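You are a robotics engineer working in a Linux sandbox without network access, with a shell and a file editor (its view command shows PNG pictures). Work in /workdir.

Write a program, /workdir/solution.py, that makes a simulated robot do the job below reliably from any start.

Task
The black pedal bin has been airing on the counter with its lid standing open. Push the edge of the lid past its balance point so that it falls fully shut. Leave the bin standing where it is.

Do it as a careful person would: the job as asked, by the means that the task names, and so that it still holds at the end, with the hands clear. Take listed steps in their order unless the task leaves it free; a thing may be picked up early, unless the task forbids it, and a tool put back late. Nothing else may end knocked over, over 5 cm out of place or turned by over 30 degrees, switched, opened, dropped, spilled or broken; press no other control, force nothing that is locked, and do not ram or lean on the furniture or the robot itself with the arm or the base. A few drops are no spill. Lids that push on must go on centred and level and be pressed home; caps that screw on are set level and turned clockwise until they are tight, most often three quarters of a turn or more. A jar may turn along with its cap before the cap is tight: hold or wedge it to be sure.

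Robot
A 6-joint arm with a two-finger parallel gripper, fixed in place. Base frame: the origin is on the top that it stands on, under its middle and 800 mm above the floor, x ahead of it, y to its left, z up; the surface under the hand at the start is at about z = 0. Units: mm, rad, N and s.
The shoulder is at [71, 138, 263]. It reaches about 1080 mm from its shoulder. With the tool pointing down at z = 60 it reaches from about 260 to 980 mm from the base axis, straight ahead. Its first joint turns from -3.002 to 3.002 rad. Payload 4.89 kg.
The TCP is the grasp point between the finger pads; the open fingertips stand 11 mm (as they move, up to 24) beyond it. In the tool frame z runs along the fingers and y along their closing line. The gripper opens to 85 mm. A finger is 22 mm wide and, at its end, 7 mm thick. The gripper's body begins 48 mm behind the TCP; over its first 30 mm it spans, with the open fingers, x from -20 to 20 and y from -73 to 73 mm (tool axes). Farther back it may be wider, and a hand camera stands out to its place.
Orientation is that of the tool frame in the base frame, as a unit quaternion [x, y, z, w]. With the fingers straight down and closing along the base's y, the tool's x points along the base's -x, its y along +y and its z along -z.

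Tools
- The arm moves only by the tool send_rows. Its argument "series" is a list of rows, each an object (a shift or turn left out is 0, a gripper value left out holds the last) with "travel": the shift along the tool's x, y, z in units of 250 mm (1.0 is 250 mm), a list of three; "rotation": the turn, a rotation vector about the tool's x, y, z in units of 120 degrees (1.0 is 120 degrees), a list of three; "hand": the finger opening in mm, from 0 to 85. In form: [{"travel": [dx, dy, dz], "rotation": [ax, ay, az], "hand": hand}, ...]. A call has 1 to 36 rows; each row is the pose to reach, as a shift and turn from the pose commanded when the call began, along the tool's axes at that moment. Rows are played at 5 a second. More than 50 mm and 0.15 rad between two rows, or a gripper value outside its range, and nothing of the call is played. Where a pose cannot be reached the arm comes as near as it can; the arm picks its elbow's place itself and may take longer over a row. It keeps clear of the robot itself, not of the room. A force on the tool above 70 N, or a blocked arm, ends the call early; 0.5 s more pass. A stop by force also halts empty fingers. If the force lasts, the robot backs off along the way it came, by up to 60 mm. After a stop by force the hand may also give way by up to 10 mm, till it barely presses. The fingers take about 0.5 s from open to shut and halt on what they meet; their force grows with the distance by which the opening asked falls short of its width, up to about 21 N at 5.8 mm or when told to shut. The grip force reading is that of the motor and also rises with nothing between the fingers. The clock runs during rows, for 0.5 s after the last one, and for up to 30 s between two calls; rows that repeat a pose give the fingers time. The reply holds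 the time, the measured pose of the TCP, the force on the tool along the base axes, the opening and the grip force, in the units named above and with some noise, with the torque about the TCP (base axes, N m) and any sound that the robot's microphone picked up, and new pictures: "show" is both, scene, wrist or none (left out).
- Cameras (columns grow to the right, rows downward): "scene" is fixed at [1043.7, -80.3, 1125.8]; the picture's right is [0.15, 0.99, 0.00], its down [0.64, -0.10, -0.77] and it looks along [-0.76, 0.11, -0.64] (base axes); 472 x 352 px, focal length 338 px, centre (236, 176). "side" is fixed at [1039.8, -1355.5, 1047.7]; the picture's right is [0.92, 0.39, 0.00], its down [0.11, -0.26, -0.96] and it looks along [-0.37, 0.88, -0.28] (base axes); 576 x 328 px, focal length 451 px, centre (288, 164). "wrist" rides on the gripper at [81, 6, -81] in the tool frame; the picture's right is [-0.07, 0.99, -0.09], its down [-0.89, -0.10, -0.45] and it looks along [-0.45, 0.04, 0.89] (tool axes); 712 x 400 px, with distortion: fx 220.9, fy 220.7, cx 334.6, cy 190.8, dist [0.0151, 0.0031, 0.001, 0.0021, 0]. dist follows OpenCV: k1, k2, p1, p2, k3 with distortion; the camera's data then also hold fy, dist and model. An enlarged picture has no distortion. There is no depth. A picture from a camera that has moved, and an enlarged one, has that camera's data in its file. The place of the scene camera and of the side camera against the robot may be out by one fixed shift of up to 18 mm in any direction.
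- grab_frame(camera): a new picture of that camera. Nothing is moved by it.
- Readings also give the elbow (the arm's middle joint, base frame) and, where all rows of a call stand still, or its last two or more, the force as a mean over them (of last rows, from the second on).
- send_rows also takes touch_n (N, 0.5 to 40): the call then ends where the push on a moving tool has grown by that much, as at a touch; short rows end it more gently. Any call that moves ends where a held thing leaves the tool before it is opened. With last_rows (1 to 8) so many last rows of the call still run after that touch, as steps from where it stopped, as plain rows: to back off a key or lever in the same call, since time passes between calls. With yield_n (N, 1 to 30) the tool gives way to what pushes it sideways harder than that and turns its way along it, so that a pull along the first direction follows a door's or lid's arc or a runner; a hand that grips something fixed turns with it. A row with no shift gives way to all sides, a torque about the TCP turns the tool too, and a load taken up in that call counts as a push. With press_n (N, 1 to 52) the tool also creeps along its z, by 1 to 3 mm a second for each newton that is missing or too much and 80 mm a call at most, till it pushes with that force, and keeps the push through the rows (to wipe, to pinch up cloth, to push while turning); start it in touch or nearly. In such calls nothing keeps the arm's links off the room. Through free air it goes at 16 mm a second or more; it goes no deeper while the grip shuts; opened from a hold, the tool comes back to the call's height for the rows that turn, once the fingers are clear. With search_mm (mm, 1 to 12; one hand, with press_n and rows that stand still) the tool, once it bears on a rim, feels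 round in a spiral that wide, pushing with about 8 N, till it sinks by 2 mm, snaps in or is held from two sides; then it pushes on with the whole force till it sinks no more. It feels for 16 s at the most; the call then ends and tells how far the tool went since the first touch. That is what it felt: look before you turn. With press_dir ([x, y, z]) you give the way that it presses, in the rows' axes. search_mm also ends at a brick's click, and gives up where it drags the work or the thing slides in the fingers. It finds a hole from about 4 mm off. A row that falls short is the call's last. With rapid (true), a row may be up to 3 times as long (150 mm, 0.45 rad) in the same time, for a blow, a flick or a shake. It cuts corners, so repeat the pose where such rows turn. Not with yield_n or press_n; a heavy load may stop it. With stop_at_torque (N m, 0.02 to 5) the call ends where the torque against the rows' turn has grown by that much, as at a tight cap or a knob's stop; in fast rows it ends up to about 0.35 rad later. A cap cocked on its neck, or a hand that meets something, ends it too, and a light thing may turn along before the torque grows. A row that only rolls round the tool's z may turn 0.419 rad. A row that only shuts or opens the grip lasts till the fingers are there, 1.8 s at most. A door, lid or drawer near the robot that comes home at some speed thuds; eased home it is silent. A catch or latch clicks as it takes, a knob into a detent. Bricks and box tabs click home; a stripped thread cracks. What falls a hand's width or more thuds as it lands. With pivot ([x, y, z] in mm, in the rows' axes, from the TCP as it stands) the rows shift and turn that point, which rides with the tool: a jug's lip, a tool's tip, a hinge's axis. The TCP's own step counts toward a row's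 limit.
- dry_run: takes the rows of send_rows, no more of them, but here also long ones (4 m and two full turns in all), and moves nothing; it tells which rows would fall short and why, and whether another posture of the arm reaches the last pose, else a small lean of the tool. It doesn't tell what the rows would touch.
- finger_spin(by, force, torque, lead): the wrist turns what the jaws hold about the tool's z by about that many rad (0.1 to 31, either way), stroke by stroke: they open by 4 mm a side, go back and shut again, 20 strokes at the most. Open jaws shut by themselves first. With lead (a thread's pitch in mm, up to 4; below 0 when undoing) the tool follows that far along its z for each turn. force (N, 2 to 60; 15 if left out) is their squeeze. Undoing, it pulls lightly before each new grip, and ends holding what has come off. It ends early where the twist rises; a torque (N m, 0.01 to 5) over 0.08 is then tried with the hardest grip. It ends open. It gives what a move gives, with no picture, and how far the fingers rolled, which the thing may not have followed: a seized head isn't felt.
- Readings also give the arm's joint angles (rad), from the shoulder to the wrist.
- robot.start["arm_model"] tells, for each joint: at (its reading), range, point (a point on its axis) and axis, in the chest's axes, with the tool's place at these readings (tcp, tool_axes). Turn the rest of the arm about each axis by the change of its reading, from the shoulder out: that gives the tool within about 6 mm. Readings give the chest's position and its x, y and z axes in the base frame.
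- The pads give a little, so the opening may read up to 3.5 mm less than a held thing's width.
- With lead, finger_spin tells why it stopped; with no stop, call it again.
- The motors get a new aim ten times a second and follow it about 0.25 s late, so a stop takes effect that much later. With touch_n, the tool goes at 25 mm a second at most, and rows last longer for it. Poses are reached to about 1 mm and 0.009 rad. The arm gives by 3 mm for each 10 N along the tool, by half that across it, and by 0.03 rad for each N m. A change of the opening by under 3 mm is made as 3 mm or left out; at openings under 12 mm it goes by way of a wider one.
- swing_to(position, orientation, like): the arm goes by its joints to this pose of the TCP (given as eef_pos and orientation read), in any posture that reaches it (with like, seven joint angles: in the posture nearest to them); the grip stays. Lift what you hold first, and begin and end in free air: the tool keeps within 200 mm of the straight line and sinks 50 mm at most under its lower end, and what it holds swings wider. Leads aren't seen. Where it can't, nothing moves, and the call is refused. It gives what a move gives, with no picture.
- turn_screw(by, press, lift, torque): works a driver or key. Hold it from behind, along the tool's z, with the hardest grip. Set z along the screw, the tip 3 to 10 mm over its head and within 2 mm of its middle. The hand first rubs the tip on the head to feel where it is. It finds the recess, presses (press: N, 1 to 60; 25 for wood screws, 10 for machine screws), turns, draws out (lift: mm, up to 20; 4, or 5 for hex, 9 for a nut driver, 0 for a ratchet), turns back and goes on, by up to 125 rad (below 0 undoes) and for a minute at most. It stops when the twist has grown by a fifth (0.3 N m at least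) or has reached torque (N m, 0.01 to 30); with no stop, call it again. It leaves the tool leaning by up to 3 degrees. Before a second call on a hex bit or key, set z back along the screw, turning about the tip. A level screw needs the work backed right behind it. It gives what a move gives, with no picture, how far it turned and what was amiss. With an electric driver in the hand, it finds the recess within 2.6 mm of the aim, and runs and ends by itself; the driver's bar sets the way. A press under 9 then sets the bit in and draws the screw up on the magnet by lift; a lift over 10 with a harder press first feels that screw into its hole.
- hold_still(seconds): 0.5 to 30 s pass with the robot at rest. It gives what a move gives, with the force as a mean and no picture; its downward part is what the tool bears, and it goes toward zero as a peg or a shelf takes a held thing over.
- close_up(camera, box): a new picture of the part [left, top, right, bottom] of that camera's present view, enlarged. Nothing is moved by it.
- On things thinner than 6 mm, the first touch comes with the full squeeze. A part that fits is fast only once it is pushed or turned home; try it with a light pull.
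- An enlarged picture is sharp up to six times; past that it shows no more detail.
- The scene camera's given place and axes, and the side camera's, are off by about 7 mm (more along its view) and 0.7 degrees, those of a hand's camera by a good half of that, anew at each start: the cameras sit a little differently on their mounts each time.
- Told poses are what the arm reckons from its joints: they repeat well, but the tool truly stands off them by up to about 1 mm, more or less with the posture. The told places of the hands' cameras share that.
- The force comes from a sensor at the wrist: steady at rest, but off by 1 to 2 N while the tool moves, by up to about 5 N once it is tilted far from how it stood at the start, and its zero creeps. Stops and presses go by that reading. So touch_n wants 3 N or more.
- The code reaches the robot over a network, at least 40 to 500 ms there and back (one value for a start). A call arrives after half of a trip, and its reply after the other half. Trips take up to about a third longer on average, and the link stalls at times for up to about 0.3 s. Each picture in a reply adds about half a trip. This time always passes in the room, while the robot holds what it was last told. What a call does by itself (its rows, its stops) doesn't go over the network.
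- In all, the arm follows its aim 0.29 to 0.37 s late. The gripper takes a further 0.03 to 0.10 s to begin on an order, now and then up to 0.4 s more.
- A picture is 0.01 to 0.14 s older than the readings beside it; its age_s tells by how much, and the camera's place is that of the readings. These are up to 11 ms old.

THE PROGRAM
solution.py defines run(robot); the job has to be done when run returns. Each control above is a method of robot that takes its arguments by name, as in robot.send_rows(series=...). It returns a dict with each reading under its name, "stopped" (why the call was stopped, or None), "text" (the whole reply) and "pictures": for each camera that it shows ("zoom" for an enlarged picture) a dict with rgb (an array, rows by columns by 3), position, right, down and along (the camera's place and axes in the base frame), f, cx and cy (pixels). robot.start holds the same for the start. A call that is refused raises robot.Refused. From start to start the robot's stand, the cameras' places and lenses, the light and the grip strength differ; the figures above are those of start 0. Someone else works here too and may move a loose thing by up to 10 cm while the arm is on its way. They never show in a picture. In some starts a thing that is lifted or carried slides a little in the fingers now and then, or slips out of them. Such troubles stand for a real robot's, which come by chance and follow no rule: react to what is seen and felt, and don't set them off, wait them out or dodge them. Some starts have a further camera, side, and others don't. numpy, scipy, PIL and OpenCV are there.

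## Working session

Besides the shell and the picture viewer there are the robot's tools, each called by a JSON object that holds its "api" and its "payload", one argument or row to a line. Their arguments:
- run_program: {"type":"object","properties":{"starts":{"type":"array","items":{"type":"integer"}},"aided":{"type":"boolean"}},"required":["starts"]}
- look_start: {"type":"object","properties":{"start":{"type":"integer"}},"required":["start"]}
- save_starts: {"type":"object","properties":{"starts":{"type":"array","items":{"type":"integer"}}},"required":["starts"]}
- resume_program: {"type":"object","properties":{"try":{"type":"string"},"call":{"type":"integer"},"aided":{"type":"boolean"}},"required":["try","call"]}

Start 0 reads:
time_s: 0.0
eef_pos: [463.1, 103.0, 770.6]
orientation: [0.0, 1.0, 0.0, 0.0]
force: [0.0, 0.0, 0.0]
wrist_torque: [0.0, 0.0, 0.0]
opening: 85.2
finger_force: 0.1
joint angles: [-0.079, 0.209, 0.0, 0.342, 0.552, 1.571, -0.079]
elbow: [149.1, -0.1, 679.1]
chest position: [0.0, 0.3, 263.0]
chest axes: [[1.0, 0.0, 0.0], [0.0, 1.0, 0.0], [0.0, 0.0, 1.0]]
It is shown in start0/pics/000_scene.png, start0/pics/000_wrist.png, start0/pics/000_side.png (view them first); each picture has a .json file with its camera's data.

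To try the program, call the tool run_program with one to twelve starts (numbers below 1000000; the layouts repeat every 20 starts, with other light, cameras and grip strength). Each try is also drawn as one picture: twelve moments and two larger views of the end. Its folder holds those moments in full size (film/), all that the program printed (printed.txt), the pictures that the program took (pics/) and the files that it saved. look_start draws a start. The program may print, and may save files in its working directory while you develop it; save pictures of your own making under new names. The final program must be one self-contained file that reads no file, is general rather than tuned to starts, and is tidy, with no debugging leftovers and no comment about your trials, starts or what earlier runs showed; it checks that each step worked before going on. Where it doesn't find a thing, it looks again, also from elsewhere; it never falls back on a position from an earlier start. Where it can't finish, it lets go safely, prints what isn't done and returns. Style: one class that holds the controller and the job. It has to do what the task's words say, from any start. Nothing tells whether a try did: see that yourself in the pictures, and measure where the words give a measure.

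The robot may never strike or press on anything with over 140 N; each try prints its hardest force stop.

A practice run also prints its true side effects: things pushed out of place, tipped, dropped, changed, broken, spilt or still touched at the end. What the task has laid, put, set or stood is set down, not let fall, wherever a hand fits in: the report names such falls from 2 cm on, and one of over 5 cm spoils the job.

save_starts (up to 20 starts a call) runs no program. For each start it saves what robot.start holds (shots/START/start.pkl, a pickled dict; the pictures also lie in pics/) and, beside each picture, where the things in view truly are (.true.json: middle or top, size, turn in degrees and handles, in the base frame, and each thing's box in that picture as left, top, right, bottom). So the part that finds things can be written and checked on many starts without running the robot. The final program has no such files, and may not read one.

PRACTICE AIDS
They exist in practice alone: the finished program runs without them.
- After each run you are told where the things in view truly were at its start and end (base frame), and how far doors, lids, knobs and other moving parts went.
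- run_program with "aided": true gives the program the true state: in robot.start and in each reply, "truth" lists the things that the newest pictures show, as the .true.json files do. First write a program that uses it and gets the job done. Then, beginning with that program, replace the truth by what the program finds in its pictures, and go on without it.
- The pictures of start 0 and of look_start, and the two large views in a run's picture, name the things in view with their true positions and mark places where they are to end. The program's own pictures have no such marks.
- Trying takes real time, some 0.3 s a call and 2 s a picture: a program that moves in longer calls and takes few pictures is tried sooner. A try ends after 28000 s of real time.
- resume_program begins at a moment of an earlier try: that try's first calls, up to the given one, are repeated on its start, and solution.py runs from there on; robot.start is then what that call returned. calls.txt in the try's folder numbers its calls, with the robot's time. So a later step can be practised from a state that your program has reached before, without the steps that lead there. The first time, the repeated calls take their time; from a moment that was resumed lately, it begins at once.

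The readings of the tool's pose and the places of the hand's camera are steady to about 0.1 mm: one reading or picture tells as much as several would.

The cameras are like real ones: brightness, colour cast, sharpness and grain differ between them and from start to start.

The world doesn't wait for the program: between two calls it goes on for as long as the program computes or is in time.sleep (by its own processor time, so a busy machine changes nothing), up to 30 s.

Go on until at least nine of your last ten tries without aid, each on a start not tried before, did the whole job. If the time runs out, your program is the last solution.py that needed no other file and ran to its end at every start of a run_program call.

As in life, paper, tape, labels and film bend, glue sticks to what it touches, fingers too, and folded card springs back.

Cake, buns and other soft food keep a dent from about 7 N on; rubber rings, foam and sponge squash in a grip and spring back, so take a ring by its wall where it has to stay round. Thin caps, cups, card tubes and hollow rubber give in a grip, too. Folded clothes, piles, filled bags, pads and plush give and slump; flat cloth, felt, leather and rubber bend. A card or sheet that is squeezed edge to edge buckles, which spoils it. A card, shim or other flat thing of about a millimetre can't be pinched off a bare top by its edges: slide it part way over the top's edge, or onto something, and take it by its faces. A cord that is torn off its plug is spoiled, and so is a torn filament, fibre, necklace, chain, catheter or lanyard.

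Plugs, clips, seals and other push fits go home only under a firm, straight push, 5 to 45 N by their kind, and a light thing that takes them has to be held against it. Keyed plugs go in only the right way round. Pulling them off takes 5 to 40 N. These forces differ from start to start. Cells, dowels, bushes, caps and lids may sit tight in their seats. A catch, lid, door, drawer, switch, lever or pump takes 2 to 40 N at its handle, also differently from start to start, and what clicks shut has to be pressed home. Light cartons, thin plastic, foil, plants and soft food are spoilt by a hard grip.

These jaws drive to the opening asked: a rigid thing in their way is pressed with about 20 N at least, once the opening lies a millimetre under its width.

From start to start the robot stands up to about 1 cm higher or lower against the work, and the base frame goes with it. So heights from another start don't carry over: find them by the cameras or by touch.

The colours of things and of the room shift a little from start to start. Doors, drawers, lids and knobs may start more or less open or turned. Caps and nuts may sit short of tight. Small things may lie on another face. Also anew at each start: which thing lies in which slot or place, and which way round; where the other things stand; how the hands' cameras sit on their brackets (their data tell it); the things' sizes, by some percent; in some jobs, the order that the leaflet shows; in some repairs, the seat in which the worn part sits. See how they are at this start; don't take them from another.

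```bash
cd /workdir; ls -laR . | head -50; for f in start0/pics/*.json; do echo $f; cat $f; echo; done; nproc; python3 -V
```

```text
.:
total 16
drwxr-xr-x  4 agent agent 4096 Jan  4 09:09 .
drwxr-xr-x 22 root  root  4096 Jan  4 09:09 ..
drwxr-xr-x  2 agent agent 4096 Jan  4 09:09 pics
drwxr-xr-x  3 agent agent 4096 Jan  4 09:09 start0

./pics:
total 8
drwxr-xr-x 2 agent agent 4096 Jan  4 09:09 .
drwxr-xr-x 4 agent agent 4096 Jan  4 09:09 ..

./start0:
total 12
drwxr-xr-x 3 agent agent 4096 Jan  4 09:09 .
drwxr-xr-x 4 agent agent 4096 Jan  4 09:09 ..
drwxr-xr-x 2 agent agent 4096 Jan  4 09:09 pics

./start0/pics:
total 932
drwxr-xr-x 2 agent agent   4096 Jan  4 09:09 .
drwxr-xr-x 3 agent agent   4096 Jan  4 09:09 ..
-rw-r--r-- 1 agent agent    193 Jan  1  1970 000_scene.json
-rw-r--r-- 1 agent agent 259896 Jan  1  1970 000_scene.png
-rw-r--r-- 1 agent agent    198 Jan  1  1970 000_side.json
-rw-r--r-- 1 agent agent 305082 Jan  1  1970 000_side.png
-rw-r--r-- 1 agent agent    266 Jan  1  1970 000_wrist.json
-rw-r--r-- 1 agent agent 364148 Jan  1  1970 000_wrist.png
start0/pics/000_scene.json
{"position": [1043.7, -80.3, 1125.8], "right": [0.15, 0.9887, 0.0], "down": [0.6357, -0.0964, -0.7659], "along": [-0.7572, 0.1149, -0.643], "f": 337.9, "cx": 236.0, "cy": 176.0, "age_s": 0.097}
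start0/pics/000_side.json
{"position": [1039.8, -1355.5, 1047.7], "right": [0.9214, 0.3885, 0.0], "down": [0.1094, -0.2594, -0.9596], "along": [-0.3728, 0.8842, -0.2815], "f": 450.6, "cx": 288.0, "cy": 164.0, "age_s": 0.059}
start0/pics/000_wrist.json
{"position": [382.9, 110.3, 852.2], "right": [0.0694, 0.994, 0.0845], "down": [0.8893, -0.1, 0.4462], "along": [0.452, 0.0442, -0.8909], "f": 220.9, "cx": 334.6, "cy": 190.8, "fy": 220.7, "dist": [0.0151, 0.0031, 0.001, 0.0021, 0], "model": "radial", "age_s": 0.037}
2
Python 3.13.15
```

View /workdir/start0/pics/000_scene.png

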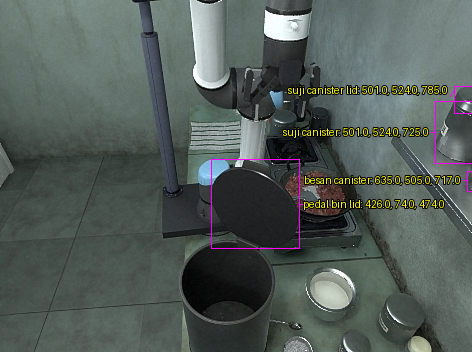

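View /workdir/start0/pics/000_wrist.png

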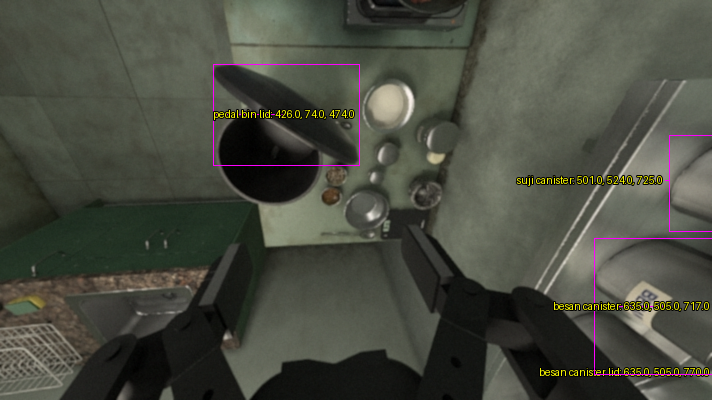

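View /workdir/start0/pics/000_side.png

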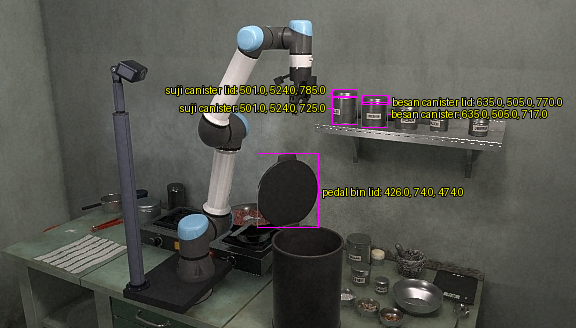

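{"api": "save_starts", "payload": {
  "starts": [0,1,2,3,4,5,6,7,8,9,10,11,12,13,14,15,16,17,18,19]
}}

```text
shots/0: start.pkl, pics/000_scene.true.json, pics/000_wrist.true.json, pics/000_side.true.json
shots/1: start.pkl, pics/000_scene.true.json, pics/000_wrist.true.json, pics/000_side.true.json
shots/2: start.pkl, pics/000_scene.true.json, pics/000_wrist.true.json, pics/000_side.true.json
shots/3: start.pkl, pics/000_scene.true.json, pics/000_wrist.true.json, pics/000_side.true.json
shots/4: start.pkl, pics/000_scene.true.json, pics/000_wrist.true.json, pics/000_side.true.json
shots/5: start.pkl, pics/000_scene.true.json, pics/000_wrist.true.json, pics/000_side.true.json
shots/6: start.pkl, pics/000_scene.true.json, pics/000_wrist.true.json, pics/000_side.true.json
shots/7: start.pkl, pics/000_scene.true.json, pics/000_wrist.true.json, pics/000_side.true.json
shots/8: start.pkl, pics/000_scene.true.json, pics/000_wrist.true.json, pics/000_side.true.json
shots/9: start.pkl, pics/000_scene.true.json, pics/000_wrist.true.json, pics/000_side.true.json
shots/10: start.pkl, pics/000_scene.true.json, pics/000_wrist.true.json, pics/000_side.true.json
shots/11: start.pkl, pics/000_scene.true.json, pics/000_wrist.true.json, pics/000_side.true.json
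shots/12: start.pkl, pics/000_scene.true.json, pics/000_wrist.true.json, pics/000_side.true.json
shots/13: start.pkl, pics/000_scene.true.json, pics/000_wrist.true.json, pics/000_side.true.json
shots/14: start.pkl, pics/000_scene.true.json, pics/000_wrist.true.json, pics/000_side.true.json
shots/15: start.pkl, pics/000_scene.true.json, pics/000_wrist.true.json, pics/000_side.true.json
shots/16: start.pkl, pics/000_scene.true.json, pics/000_wrist.true.json, pics/000_side.true.json
shots/17: start.pkl, pics/000_scene.true.json, pics/000_wrist.true.json, pics/000_side.true.json
shots/18: start.pkl, pics/000_scene.true.json, pics/000_wrist.true.json, pics/000_side.true.json
shots/19: start.pkl, pics/000_scene.true.json, pics/000_wrist.true.json, pics/000_side.true.json
```

```bash
cd /workdir; ls shots/0/pics; cat shots/0/pics/000_scene.true.json; echo; cat shots/0/pics/000_wrist.true.json; echo; python3 -c "
import pickle
s=pickle.load(open('shots/0/start.pkl','rb'))
for k,v in s.items():
    if k=='pictures':
        for c,p in v.items(): print(c,{a:(b.shape if a=='rgb' else b) for a,b in p.items()})
    else: print(k,repr(v))
"
python3 -c "
import pickle,json
for i in range(20):
    s=pickle.load(open(f'shots/{i}/start.pkl','rb'))
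    print(i,s['eef_pos'],s['orientation'],{c:(p['rgb'].shape,p['position'],p['f']) for c,p in s['pictures'].items()})
    t=json.load(open(f'shots/{i}/pics/000_scene.true.json'))
    for x in (t if isinstance(t,list) else t.get('things',t)):
        if 'bin' in str(x): print('   ',x)
"
```

```text
000_scene.json
000_scene.png
000_scene.true.json
000_side.json
000_side.png
000_side.true.json
000_wrist.json
000_wrist.png
000_wrist.true.json
{"time_s": 0.0, "things": [{"name": "pedal bin lid", "centre": [426.0, 74.0, 474.0], "handles": [[428.0, 72.0, 610.0]], "moves": "turns", "axis": [-0.61, -0.79, 0.0], "pivot": [444.0, 60.0, 349.0], "now": 94.0, "shut_open": [0.0, 94.0], "box": [211, 159, 299, 248]}, {"name": "suji canister lid", "centre": [501.0, 524.0, 785.0], "size": [107.0, 107.0, 23.0], "yaw": -38.0, "tilt": 0, "foot_top_z": [773.0, 796.0], "box": [454, 86, 472, 113]}, {"name": "suji canister", "centre": [501.0, 524.0, 725.0], "size": [100.0, 100.0, 130.0], "yaw": -38.0, "tilt": 0, "foot_top_z": [660.0, 790.0], "box": [435, 101, 472, 163]}, {"name": "besan canister lid", "centre": [635.0, 505.0, 770.0], "size": [107.0, 107.0, 23.0], "yaw": 11.0, "tilt": 0, "foot_top_z": [758.0, 781.0]}, {"name": "besan canister", "centre": [635.0, 505.0, 717.0], "size": [100.0, 100.0, 115.0], "yaw": 11.0, "tilt": 0, "foot_top_z": [660.0, 775.0], "box": [467, 171, 472, 191]}]}
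{"time_s": 0.0, "things": [{"name": "pedal bin lid", "centre": [426.0, 74.0, 474.0], "handles": [[428.0, 72.0, 610.0]], "moves": "turns", "axis": [-0.61, -0.79, 0.0], "pivot": [444.0, 60.0, 349.0], "now": 94.0, "shut_open": [0.0, 94.0], "box": [213, 64, 359, 165]}, {"name": "suji canister lid", "centre": [501.0, 524.0, 785.0], "size": [107.0, 107.0, 23.0], "yaw": -38.0, "tilt": 0, "foot_top_z": [773.0, 796.0]}, {"name": "suji canister", "centre": [501.0, 524.0, 725.0], "size": [100.0, 100.0, 130.0], "yaw": -38.0, "tilt": 0, "foot_top_z": [660.0, 790.0], "box": [669, 135, 735, 231]}, {"name": "besan canister lid", "centre": [635.0, 505.0, 770.0], "size": [107.0, 107.0, 23.0], "yaw": 11.0, "tilt": 0, "foot_top_z": [758.0, 781.0], "box": [712, 346, 745, 396]}, {"name": "besan canister", "centre": [635.0, 505.0, 717.0], "size": [100.0, 100.0, 115.0], "yaw": 11.0, "tilt": 0, "foot_top_z": [660.0, 775.0], "box": [594, 238, 743, 374]}]}
stopped None
text 'time_s: 0.0\neef_pos: [463.1, 103.0, 770.6]\norientation: [0.0, 1.0, 0.0, 0.0]\nforce: [0.0, 0.0, 0.0]\nwrist_torque: [0.0, 0.0, 0.0]\nopening: 85.2\nfinger_force: 0.1\njoint angles: [-0.079, 0.209, 0.0, 0.342, 0.552, 1.571, -0.079]\nelbow: [149.1, -0.1, 679.1]\nchest position: [0.0, 0.3, 263.0]\nchest axes: [[1.0, 0.0, 0.0], [0.0, 1.0, 0.0], [0.0, 0.0, 1.0]]'
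time_s 0.0
eef_pos [463.1, 103.0, 770.6]
orientation [0.0, 1.0, 0.0, 0.0]
force [0.0, 0.0, 0.0]
wrist_torque [0.0, 0.0, 0.0]
opening 85.2
finger_force 0.1
joint angles [-0.079, 0.209, 0.0, 0.342, 0.552, 1.571, -0.079]
elbow [149.1, -0.1, 679.1]
chest position [0.0, 0.3, 263.0]
chest axes [[1.0, 0.0, 0.0], [0.0, 1.0, 0.0], [0.0, 0.0, 1.0]]
scene {'position': array([1043.7,  -80.3, 1125.8]), 'right': array([0.15  , 0.9887, 0.    ]), 'down': array([ 0.6357, -0.0964, -0.7659]), 'along': array([-0.7572,  0.1149, -0.643 ]), 'f': 337.9, 'cx': 236.0, 'cy': 176.0, 'age_s': 0.097, 'rgb': (352, 472, 3)}
wrist {'position': array([382.9, 110.3, 852.2]), 'right': array([0.0694, 0.994 , 0.0845]), 'down': array([ 0.8893, -0.1   ,  0.4462]), 'along': array([ 0.452 ,  0.0442, -0.8909]), 'f': 220.9, 'cx': 334.6, 'cy': 190.8, 'fy': 220.7, 'dist': array([0.0151, 0.0031, 0.001 , 0.0021, 0.    ]), 'model': 'radial', 'age_s': 0.037, 'rgb': (400, 712, 3)}
side {'position': array([ 1039.8, -1355.5,  1047.7]), 'right': array([0.9214, 0.3885, 0.    ]), 'down': array([ 0.1094, -0.2594, -0.9596]), 'along': array([-0.3728,  0.8842, -0.2815]), 'f': 450.6, 'cx': 288.0, 'cy': 164.0, 'age_s': 0.059, 'rgb': (328, 576, 3)}
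arm_model {'at': [-0.07784, 0.20926, 0.0, 0.34191, 0.55187, 1.5708, -0.07802], 'range': [[-2.96706, 2.96706], [-1.65806, 1.95477], [0.0, 0.0], [0.03491, 2.86234], [-1.15192, 4.76475], [-2.96706, 2.96706], [-3.05433, 3.05433]], 'point': [[60.0, 0.0, 0.0], [70.7, 137.6, 0.0], [70.7, 137.6, 0.0], [148.6, 0.1, 415.8], [353.2, -15.8, 749.7], [363.1, 110.8, 749.7], [462.9, 103.0, 649.8]], 'axis': [[0.0, 0.0, 1.0], [0.0777, 0.997, 0.0], [0.0, 0.0, 0.0], [0.0777, 0.997, 0.0], [-0.0777, -0.997, 0.0], [-0.997, 0.0777, -0.0008], [0.0008, -0.0001, -1.0]], 'slides': [False, False, False, False, False, False, False], 'tcp': [463.0, 103.0, 507.7], 'tool_axes': [[-1.0, -0.0002, -0.0008], [-0.0002, 1.0, -0.0001], [0.0008, -0.0001, -1.0]]}
0 [463.1, 103.0, 770.6] [0.0, 1.0, 0.0, 0.0] {'scene': ((352, 472, 3), array([1043.7,  -80.3, 1125.8]), 337.9), 'wrist': ((400, 712, 3), array([382.9, 110.3, 852.2]), 220.9), 'side': ((328, 576, 3), array([ 1039.8, -1355.5,  1047.7]), 450.6)}
    {'name': 'pedal bin lid', 'centre': [426.0, 74.0, 474.0], 'handles': [[428.0, 72.0, 610.0]], 'moves': 'turns', 'axis': [-0.61, -0.79, 0.0], 'pivot': [444.0, 60.0, 349.0], 'now': 94.0, 'shut_open': [0.0, 94.0], 'box': [211, 159, 299, 248]}
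1 [215.7, -323.0, 769.1] [0.001, 1.0, -0.002, 0.0] {'scene': ((352, 472, 3), array([   7.7, -684.2, 1261.3]), 443.2), 'wrist': ((400, 712, 3), array([ 137.9, -320.8,  852. ]), 235.8), 'side': ((328, 576, 3), array([-658.9, -590.9,  917. ]), 450.6)}
    {'name': 'pedal bin lid', 'centre': [695.0, -552.0, 472.0], 'handles': [[692.0, -552.0, 608.0]], 'moves': 'turns', 'axis': [0.1, 0.99, 0.0], 'pivot': [672.0, -550.0, 347.0], 'now': 94.0, 'shut_open': [0.0, 94.0], 'box': [293, 147, 398, 248]}
2 [382.7, -66.3, 768.4] [0.0, 1.0, -0.001, 0.001] {'scene': ((352, 472, 3), array([-102.9, -798.1, 1075.3]), 362.2), 'wrist': ((400, 712, 3), array([301. , -64.2, 850.8]), 250.0), 'side': ((328, 576, 3), array([-702. , -509.7,  970.7]), 450.6)}
    {'name': 'pedal bin lid', 'centre': [593.0, -432.0, 471.0], 'handles': [[591.0, -434.0, 608.0]], 'moves': 'turns', 'axis': [-0.57, 0.82, 0.0], 'pivot': [574.0, -445.0, 346.0], 'now': 94.0, 'shut_open': [0.0, 94.0], 'box': [257, 152, 353, 238]}
3 [234.4, -309.9, 762.9] [0.0, 1.0, -0.001, 0.001] {'scene': ((352, 472, 3), array([ -60.6, -719. , 1126. ]), 422.7), 'wrist': ((400, 712, 3), array([ 156.9, -312.1,  841. ]), 200.7), 'side': ((328, 576, 3), array([ -605.9, -1435.3,  1018.6]), 450.6)}
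    {'name': 'pedal bin lid', 'centre': [719.0, -484.0, 466.0], 'handles': [[710.0, -483.0, 602.0]], 'moves': 'turns', 'axis': [0.11, 0.99, 0.0], 'pivot': [701.0, -482.0, 340.0], 'now': 91.7, 'shut_open': [0.0, 94.0], 'box': [283, 158, 379, 260]}
4 [141.0, -427.5, 763.9] [0.0, 1.0, 0.0, 0.0] {'scene': ((352, 472, 3), array([ -81.1, -878. , 1112.7]), 378.2), 'wrist': ((400, 712, 3), array([  63.9, -422.1,  843. ]), 196.7), 'side': ((328, 576, 3), array([ -558.2, -1082.4,   797.5]), 450.6)}
    {'name': 'pedal bin lid', 'centre': [606.0, -493.0, 469.0], 'handles': [[595.0, -501.0, 605.0]], 'moves': 'turns', 'axis': [-0.6, 0.8, 0.0], 'pivot': [596.0, -500.0, 343.0], 'now': 89.2, 'shut_open': [0.0, 94.0], 'box': [266, 159, 365, 241]}
5 [310.5, 232.1, 761.7] [0.0, 1.0, 0.0, 0.0] {'scene': ((352, 472, 3), array([ 626.3, -663.1, 1038.7]), 395.7), 'wrist': ((400, 712, 3), array([232.8, 233.1, 845. ]), 212.5), 'side': ((328, 576, 3), array([1215.9, -484.6,  838.9]), 312.4)}
    {'name': 'pedal bin lid', 'centre': [909.0, 195.0, 466.0], 'handles': [[907.0, 176.0, 601.0]], 'moves': 'turns', 'axis': [-0.99, 0.13, 0.0], 'pivot': [908.0, 187.0, 340.0], 'now': 87.1, 'shut_open': [0.0, 94.0], 'box': [288, 162, 390, 250]}
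6 [388.1, 0.2, 764.3] [0.001, 1.0, 0.0, 0.0] {'scene': ((352, 472, 3), array([-209.8, -865.1, 1352. ]), 483.6), 'wrist': ((400, 712, 3), array([309.2,  -3.1, 846.3]), 193.4), 'side': ((328, 576, 3), array([ -503.4, -1383.7,  1124.6]), 450.6)}
    {'name': 'pedal bin lid', 'centre': [679.0, -365.0, 467.0], 'handles': [[676.0, -366.0, 604.0]], 'moves': 'turns', 'axis': [-0.31, 0.95, 0.0], 'pivot': [657.0, -373.0, 342.0], 'now': 94.0, 'shut_open': [0.0, 94.0], 'box': [274, 157, 365, 243]}
7 [175.9, -440.4, 763.4] [0.0, 1.0, -0.002, 0.001] {'scene': ((352, 472, 3), array([  97.3, -806.1, 1200.2]), 387.7), 'wrist': ((400, 712, 3), array([  92.8, -437.6,  846.3]), 186.5), 'side': ((328, 576, 3), array([  535.5, -1099.1,   877.3]), 319.0)}
    {'name': 'pedal bin lid', 'centre': [580.0, -318.0, 466.0], 'handles': [[579.0, -320.0, 602.0]], 'moves': 'turns', 'axis': [-0.88, 0.47, 0.0], 'pivot': [569.0, -338.0, 341.0], 'now': 94.0, 'shut_open': [0.0, 94.0], 'box': [223, 151, 320, 232]}
8 [229.0, -415.3, 762.7] [0.0, 1.0, 0.001, -0.001] {'scene': ((352, 472, 3), array([  320.9, -1299.2,  1335.8]), 483.6), 'wrist': ((400, 712, 3), array([ 146.6, -414.5,  840.5]), 171.2), 'side': ((328, 576, 3), array([ 1201.4, -1136.9,   954.6]), 450.6)}
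    {'name': 'pedal bin lid', 'centre': [480.0, -332.0, 468.0], 'handles': [[483.0, -346.0, 603.0]], 'moves': 'turns', 'axis': [-0.98, -0.2, 0.0], 'pivot': [483.0, -344.0, 341.0], 'now': 89.0, 'shut_open': [0.0, 94.0], 'box': [212, 158, 300, 238]}
9 [383.0, -68.0, 764.4] [0.0, 1.0, 0.001, 0.0] {'scene': ((352, 472, 3), array([  73. , -879.4, 1200.2]), 412.4), 'wrist': ((400, 712, 3), array([304.8, -64.4, 842.5]), 186.5), 'side': ((328, 576, 3), array([  924.1, -1035.6,   884.3]), 310.0)}
    {'name': 'pedal bin lid', 'centre': [549.0, -409.0, 467.0], 'handles': [[549.0, -412.0, 604.0]], 'moves': 'turns', 'axis': [-1.0, 0.08, 0.0], 'pivot': [547.0, -432.0, 342.0], 'now': 94.0, 'shut_open': [0.0, 94.0], 'box': [218, 152, 304, 251]}
10 [383.6, -55.3, 768.8] [0.001, 1.0, 0.001, 0.0] {'scene': ((352, 472, 3), array([ 665.9, -989.7, 1020.2]), 345.9), 'wrist': ((400, 712, 3), array([300.5, -49.5, 850.6]), 234.2), 'side': ((328, 576, 3), array([-229.9, -818.1,  789. ]), 367.8)}
    {'name': 'pedal bin lid', 'centre': [549.0, -341.0, 472.0], 'handles': [[548.0, -344.0, 608.0]], 'moves': 'turns', 'axis': [-0.9, 0.43, 0.0], 'pivot': [539.0, -362.0, 347.0], 'now': 94.0, 'shut_open': [0.0, 94.0], 'box': [248, 165, 332, 271]}
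11 [386.2, 38.2, 766.6] [-0.001, 1.0, 0.0, 0.0] {'scene': ((352, 472, 3), array([1008.9,   33.2, 1143.3]), 394.2), 'wrist': ((400, 712, 3), array([309.8,  41.4, 851.3]), 215.4), 'side': ((328, 576, 3), array([1144.7,  824.5,  772.6]), 295.3)}
    {'name': 'pedal bin lid', 'centre': [465.0, 698.0, 470.0], 'handles': [[468.0, 697.0, 606.0]], 'moves': 'turns', 'axis': [-0.57, -0.82, 0.0], 'pivot': [484.0, 685.0, 345.0], 'now': 94.0, 'shut_open': [0.0, 94.0], 'box': [306, 147, 405, 233]}
12 [468.6, 242.0, 531.6] [-0.001, 1.0, 0.001, 0.0] {'scene': ((352, 472, 3), array([ 131. , -874.1, 1110.3]), 389.6), 'wrist': ((400, 712, 3), array([387.8, 244.8, 613.8]), 195.5), 'side': ((328, 576, 3), array([-306.4, -414.4,  932.6]), 384.1)}
    {'name': 'pedal bin lid', 'centre': [713.0, -527.0, 473.0], 'handles': [[711.0, -527.0, 610.0]], 'moves': 'turns', 'axis': [0.02, 1.0, 0.0], 'pivot': [690.0, -527.0, 349.0], 'now': 94.0, 'shut_open': [0.0, 94.0], 'box': [292, 166, 383, 277]}
13 [477.7, 193.5, 532.7] [0.0, 1.0, 0.0, 0.0] {'scene': ((352, 472, 3), array([  86.3, -940. , 1109. ]), 353.3), 'wrist': ((400, 712, 3), array([399.8, 192.7, 617.2]), 211.7), 'side': ((328, 576, 3), array([-375.6, -525.6,  966.3]), 395.4)}
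    {'name': 'pedal bin lid', 'centre': [608.0, -467.0, 471.0], 'handles': [[606.0, -469.0, 607.0]], 'moves': 'turns', 'axis': [-0.61, 0.79, 0.0], 'pivot': [590.0, -481.0, 346.0], 'now': 94.0, 'shut_open': [0.0, 94.0], 'box': [250, 158, 347, 246]}
14 [387.2, -26.6, 766.9] [0.0, 1.0, 0.0, 0.001] {'scene': ((352, 472, 3), array([-180.1, -467.4, 1071.1]), 393.1), 'wrist': ((400, 712, 3), array([310.3, -25.2, 851.5]), 242.9), 'side': ((328, 576, 3), array([-896.1, -992.3,  901.8]), 450.6)}
    {'name': 'pedal bin lid', 'centre': [663.0, -468.0, 471.0], 'handles': [[643.0, -466.0, 606.0]], 'moves': 'turns', 'axis': [0.14, 0.99, 0.0], 'pivot': [656.0, -467.0, 345.0], 'now': 86.9, 'shut_open': [0.0, 94.0], 'box': [288, 157, 388, 248]}
15 [324.9, -212.1, 763.0] [0.0, 1.0, 0.0, 0.0] {'scene': ((352, 472, 3), array([ 621.5, -901.5, 1195.9]), 347.3), 'wrist': ((400, 712, 3), array([ 245.6, -216.7,  841.6]), 198.9), 'side': ((328, 576, 3), array([   93.4, -1035.4,   895.7]), 337.7)}
    {'name': 'pedal bin lid', 'centre': [594.0, -338.0, 466.0], 'handles': [[593.0, -341.0, 603.0]], 'moves': 'turns', 'axis': [-0.96, 0.28, 0.0], 'pivot': [588.0, -360.0, 341.0], 'now': 94.0, 'shut_open': [0.0, 94.0], 'box': [241, 160, 330, 242]}
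16 [198.3, -430.6, 767.8] [0.0, 1.0, -0.001, 0.0] {'scene': ((352, 472, 3), array([-164.7, -721.5, 1078.5]), 391.8), 'wrist': ((400, 712, 3), array([ 117.9, -429.1,  850.3]), 226.8), 'side': ((328, 576, 3), array([  315.8, -1148.5,   949.7]), 353.5)}
    {'name': 'pedal bin lid', 'centre': [643.0, -464.0, 472.0], 'handles': [[633.0, -468.0, 608.0]], 'moves': 'turns', 'axis': [-0.37, 0.93, 0.0], 'pivot': [628.0, -469.0, 346.0], 'now': 90.6, 'shut_open': [0.0, 94.0], 'box': [239, 155, 336, 242]}
17 [334.7, -195.1, 763.9] [0.001, 1.0, -0.001, 0.0] {'scene': ((352, 472, 3), array([ -97.6, -424.8, 1212.8]), 379.1), 'wrist': ((400, 712, 3), array([ 249.8, -187.8,  845.8]), 268.4), 'side': ((328, 576, 3), array([-548.9, -835.6,  949.6]), 450.6)}
    {'name': 'pedal bin lid', 'centre': [683.0, -438.0, 466.0], 'handles': [[680.0, -438.0, 603.0]], 'moves': 'turns', 'axis': [0.07, 1.0, 0.0], 'pivot': [660.0, -436.0, 341.0], 'now': 94.0, 'shut_open': [0.0, 94.0], 'box': [252, 139, 345, 220]}
18 [367.7, -124.1, 768.2] [0.0, 1.0, 0.0, 0.0] {'scene': ((352, 472, 3), array([-127.5, -726.2, 1062. ]), 397.6), 'wrist': ((400, 712, 3), array([ 283.2, -125.5,  850.4]), 220.0), 'side': ((328, 576, 3), array([ -775.5, -1216.8,  1074.9]), 450.6)}
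    {'name': 'pedal bin lid', 'centre': [663.0, -491.0, 473.0], 'handles': [[648.0, -491.0, 609.0]], 'moves': 'turns', 'axis': [0.04, 1.0, 0.0], 'pivot': [652.0, -491.0, 347.0], 'now': 88.8, 'shut_open': [0.0, 94.0], 'box': [278, 153, 375, 251]}
19 [258.2, -289.5, 766.3] [0.0, 1.0, 0.0, 0.0] {'scene': ((352, 472, 3), array([ 679.7, -917.7, 1172.8]), 341.1), 'wrist': ((400, 712, 3), array([ 182.8, -291.6,  845.5]), 228.5), 'side': ((328, 576, 3), array([  787.9, -1462.1,   847.4]), 450.6)}
    {'name': 'pedal bin lid', 'centre': [536.0, -359.0, 471.0], 'handles': [[534.0, -372.0, 607.0]], 'moves': 'turns', 'axis': [-0.99, 0.14, 0.0], 'pivot': [534.0, -372.0, 345.0], 'now': 89.7, 'shut_open': [0.0, 94.0], 'box': [232, 170, 320, 252]}
```

```bash
cd /workdir; mkdir -p dev; cat > dev/mont.py <<'E'
import pickle,sys,numpy as np,cv2
from PIL import Image
def mont(ims,cols):
    h=max(i.shape[0] for i in ims);w=max(i.shape[1] for i in ims)
    rows=(len(ims)+cols-1)//cols
    M=np.zeros((rows*h,cols*w,3),np.uint8)
    for k,i in enumerate(ims):
        M[k//cols*h:k//cols*h+i.shape[0],k%cols*w:k%cols*w+i.shape[1]]=i
    return M
if __name__=='__main__':
  for cam,cols in (('scene',4),('wrist',3),('side',3)):
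    for part in (0,1):
        ims=[]
        for i in range(part*12,min(20,part*12+12)):
            s=pickle.load(open(f'shots/{i}/start.pkl','rb'))
            im=s['pictures'][cam]['rgb'].copy()
            cv2.putText(im,str(i),(5,20),0,0.7,(255,255,0),2)
            ims.append(im)
        Image.fromarray(mont(ims,cols)).save(f'dev/m_{cam}{part}.png')
E
python3 dev/mont.py
```

```text
(no output)
```

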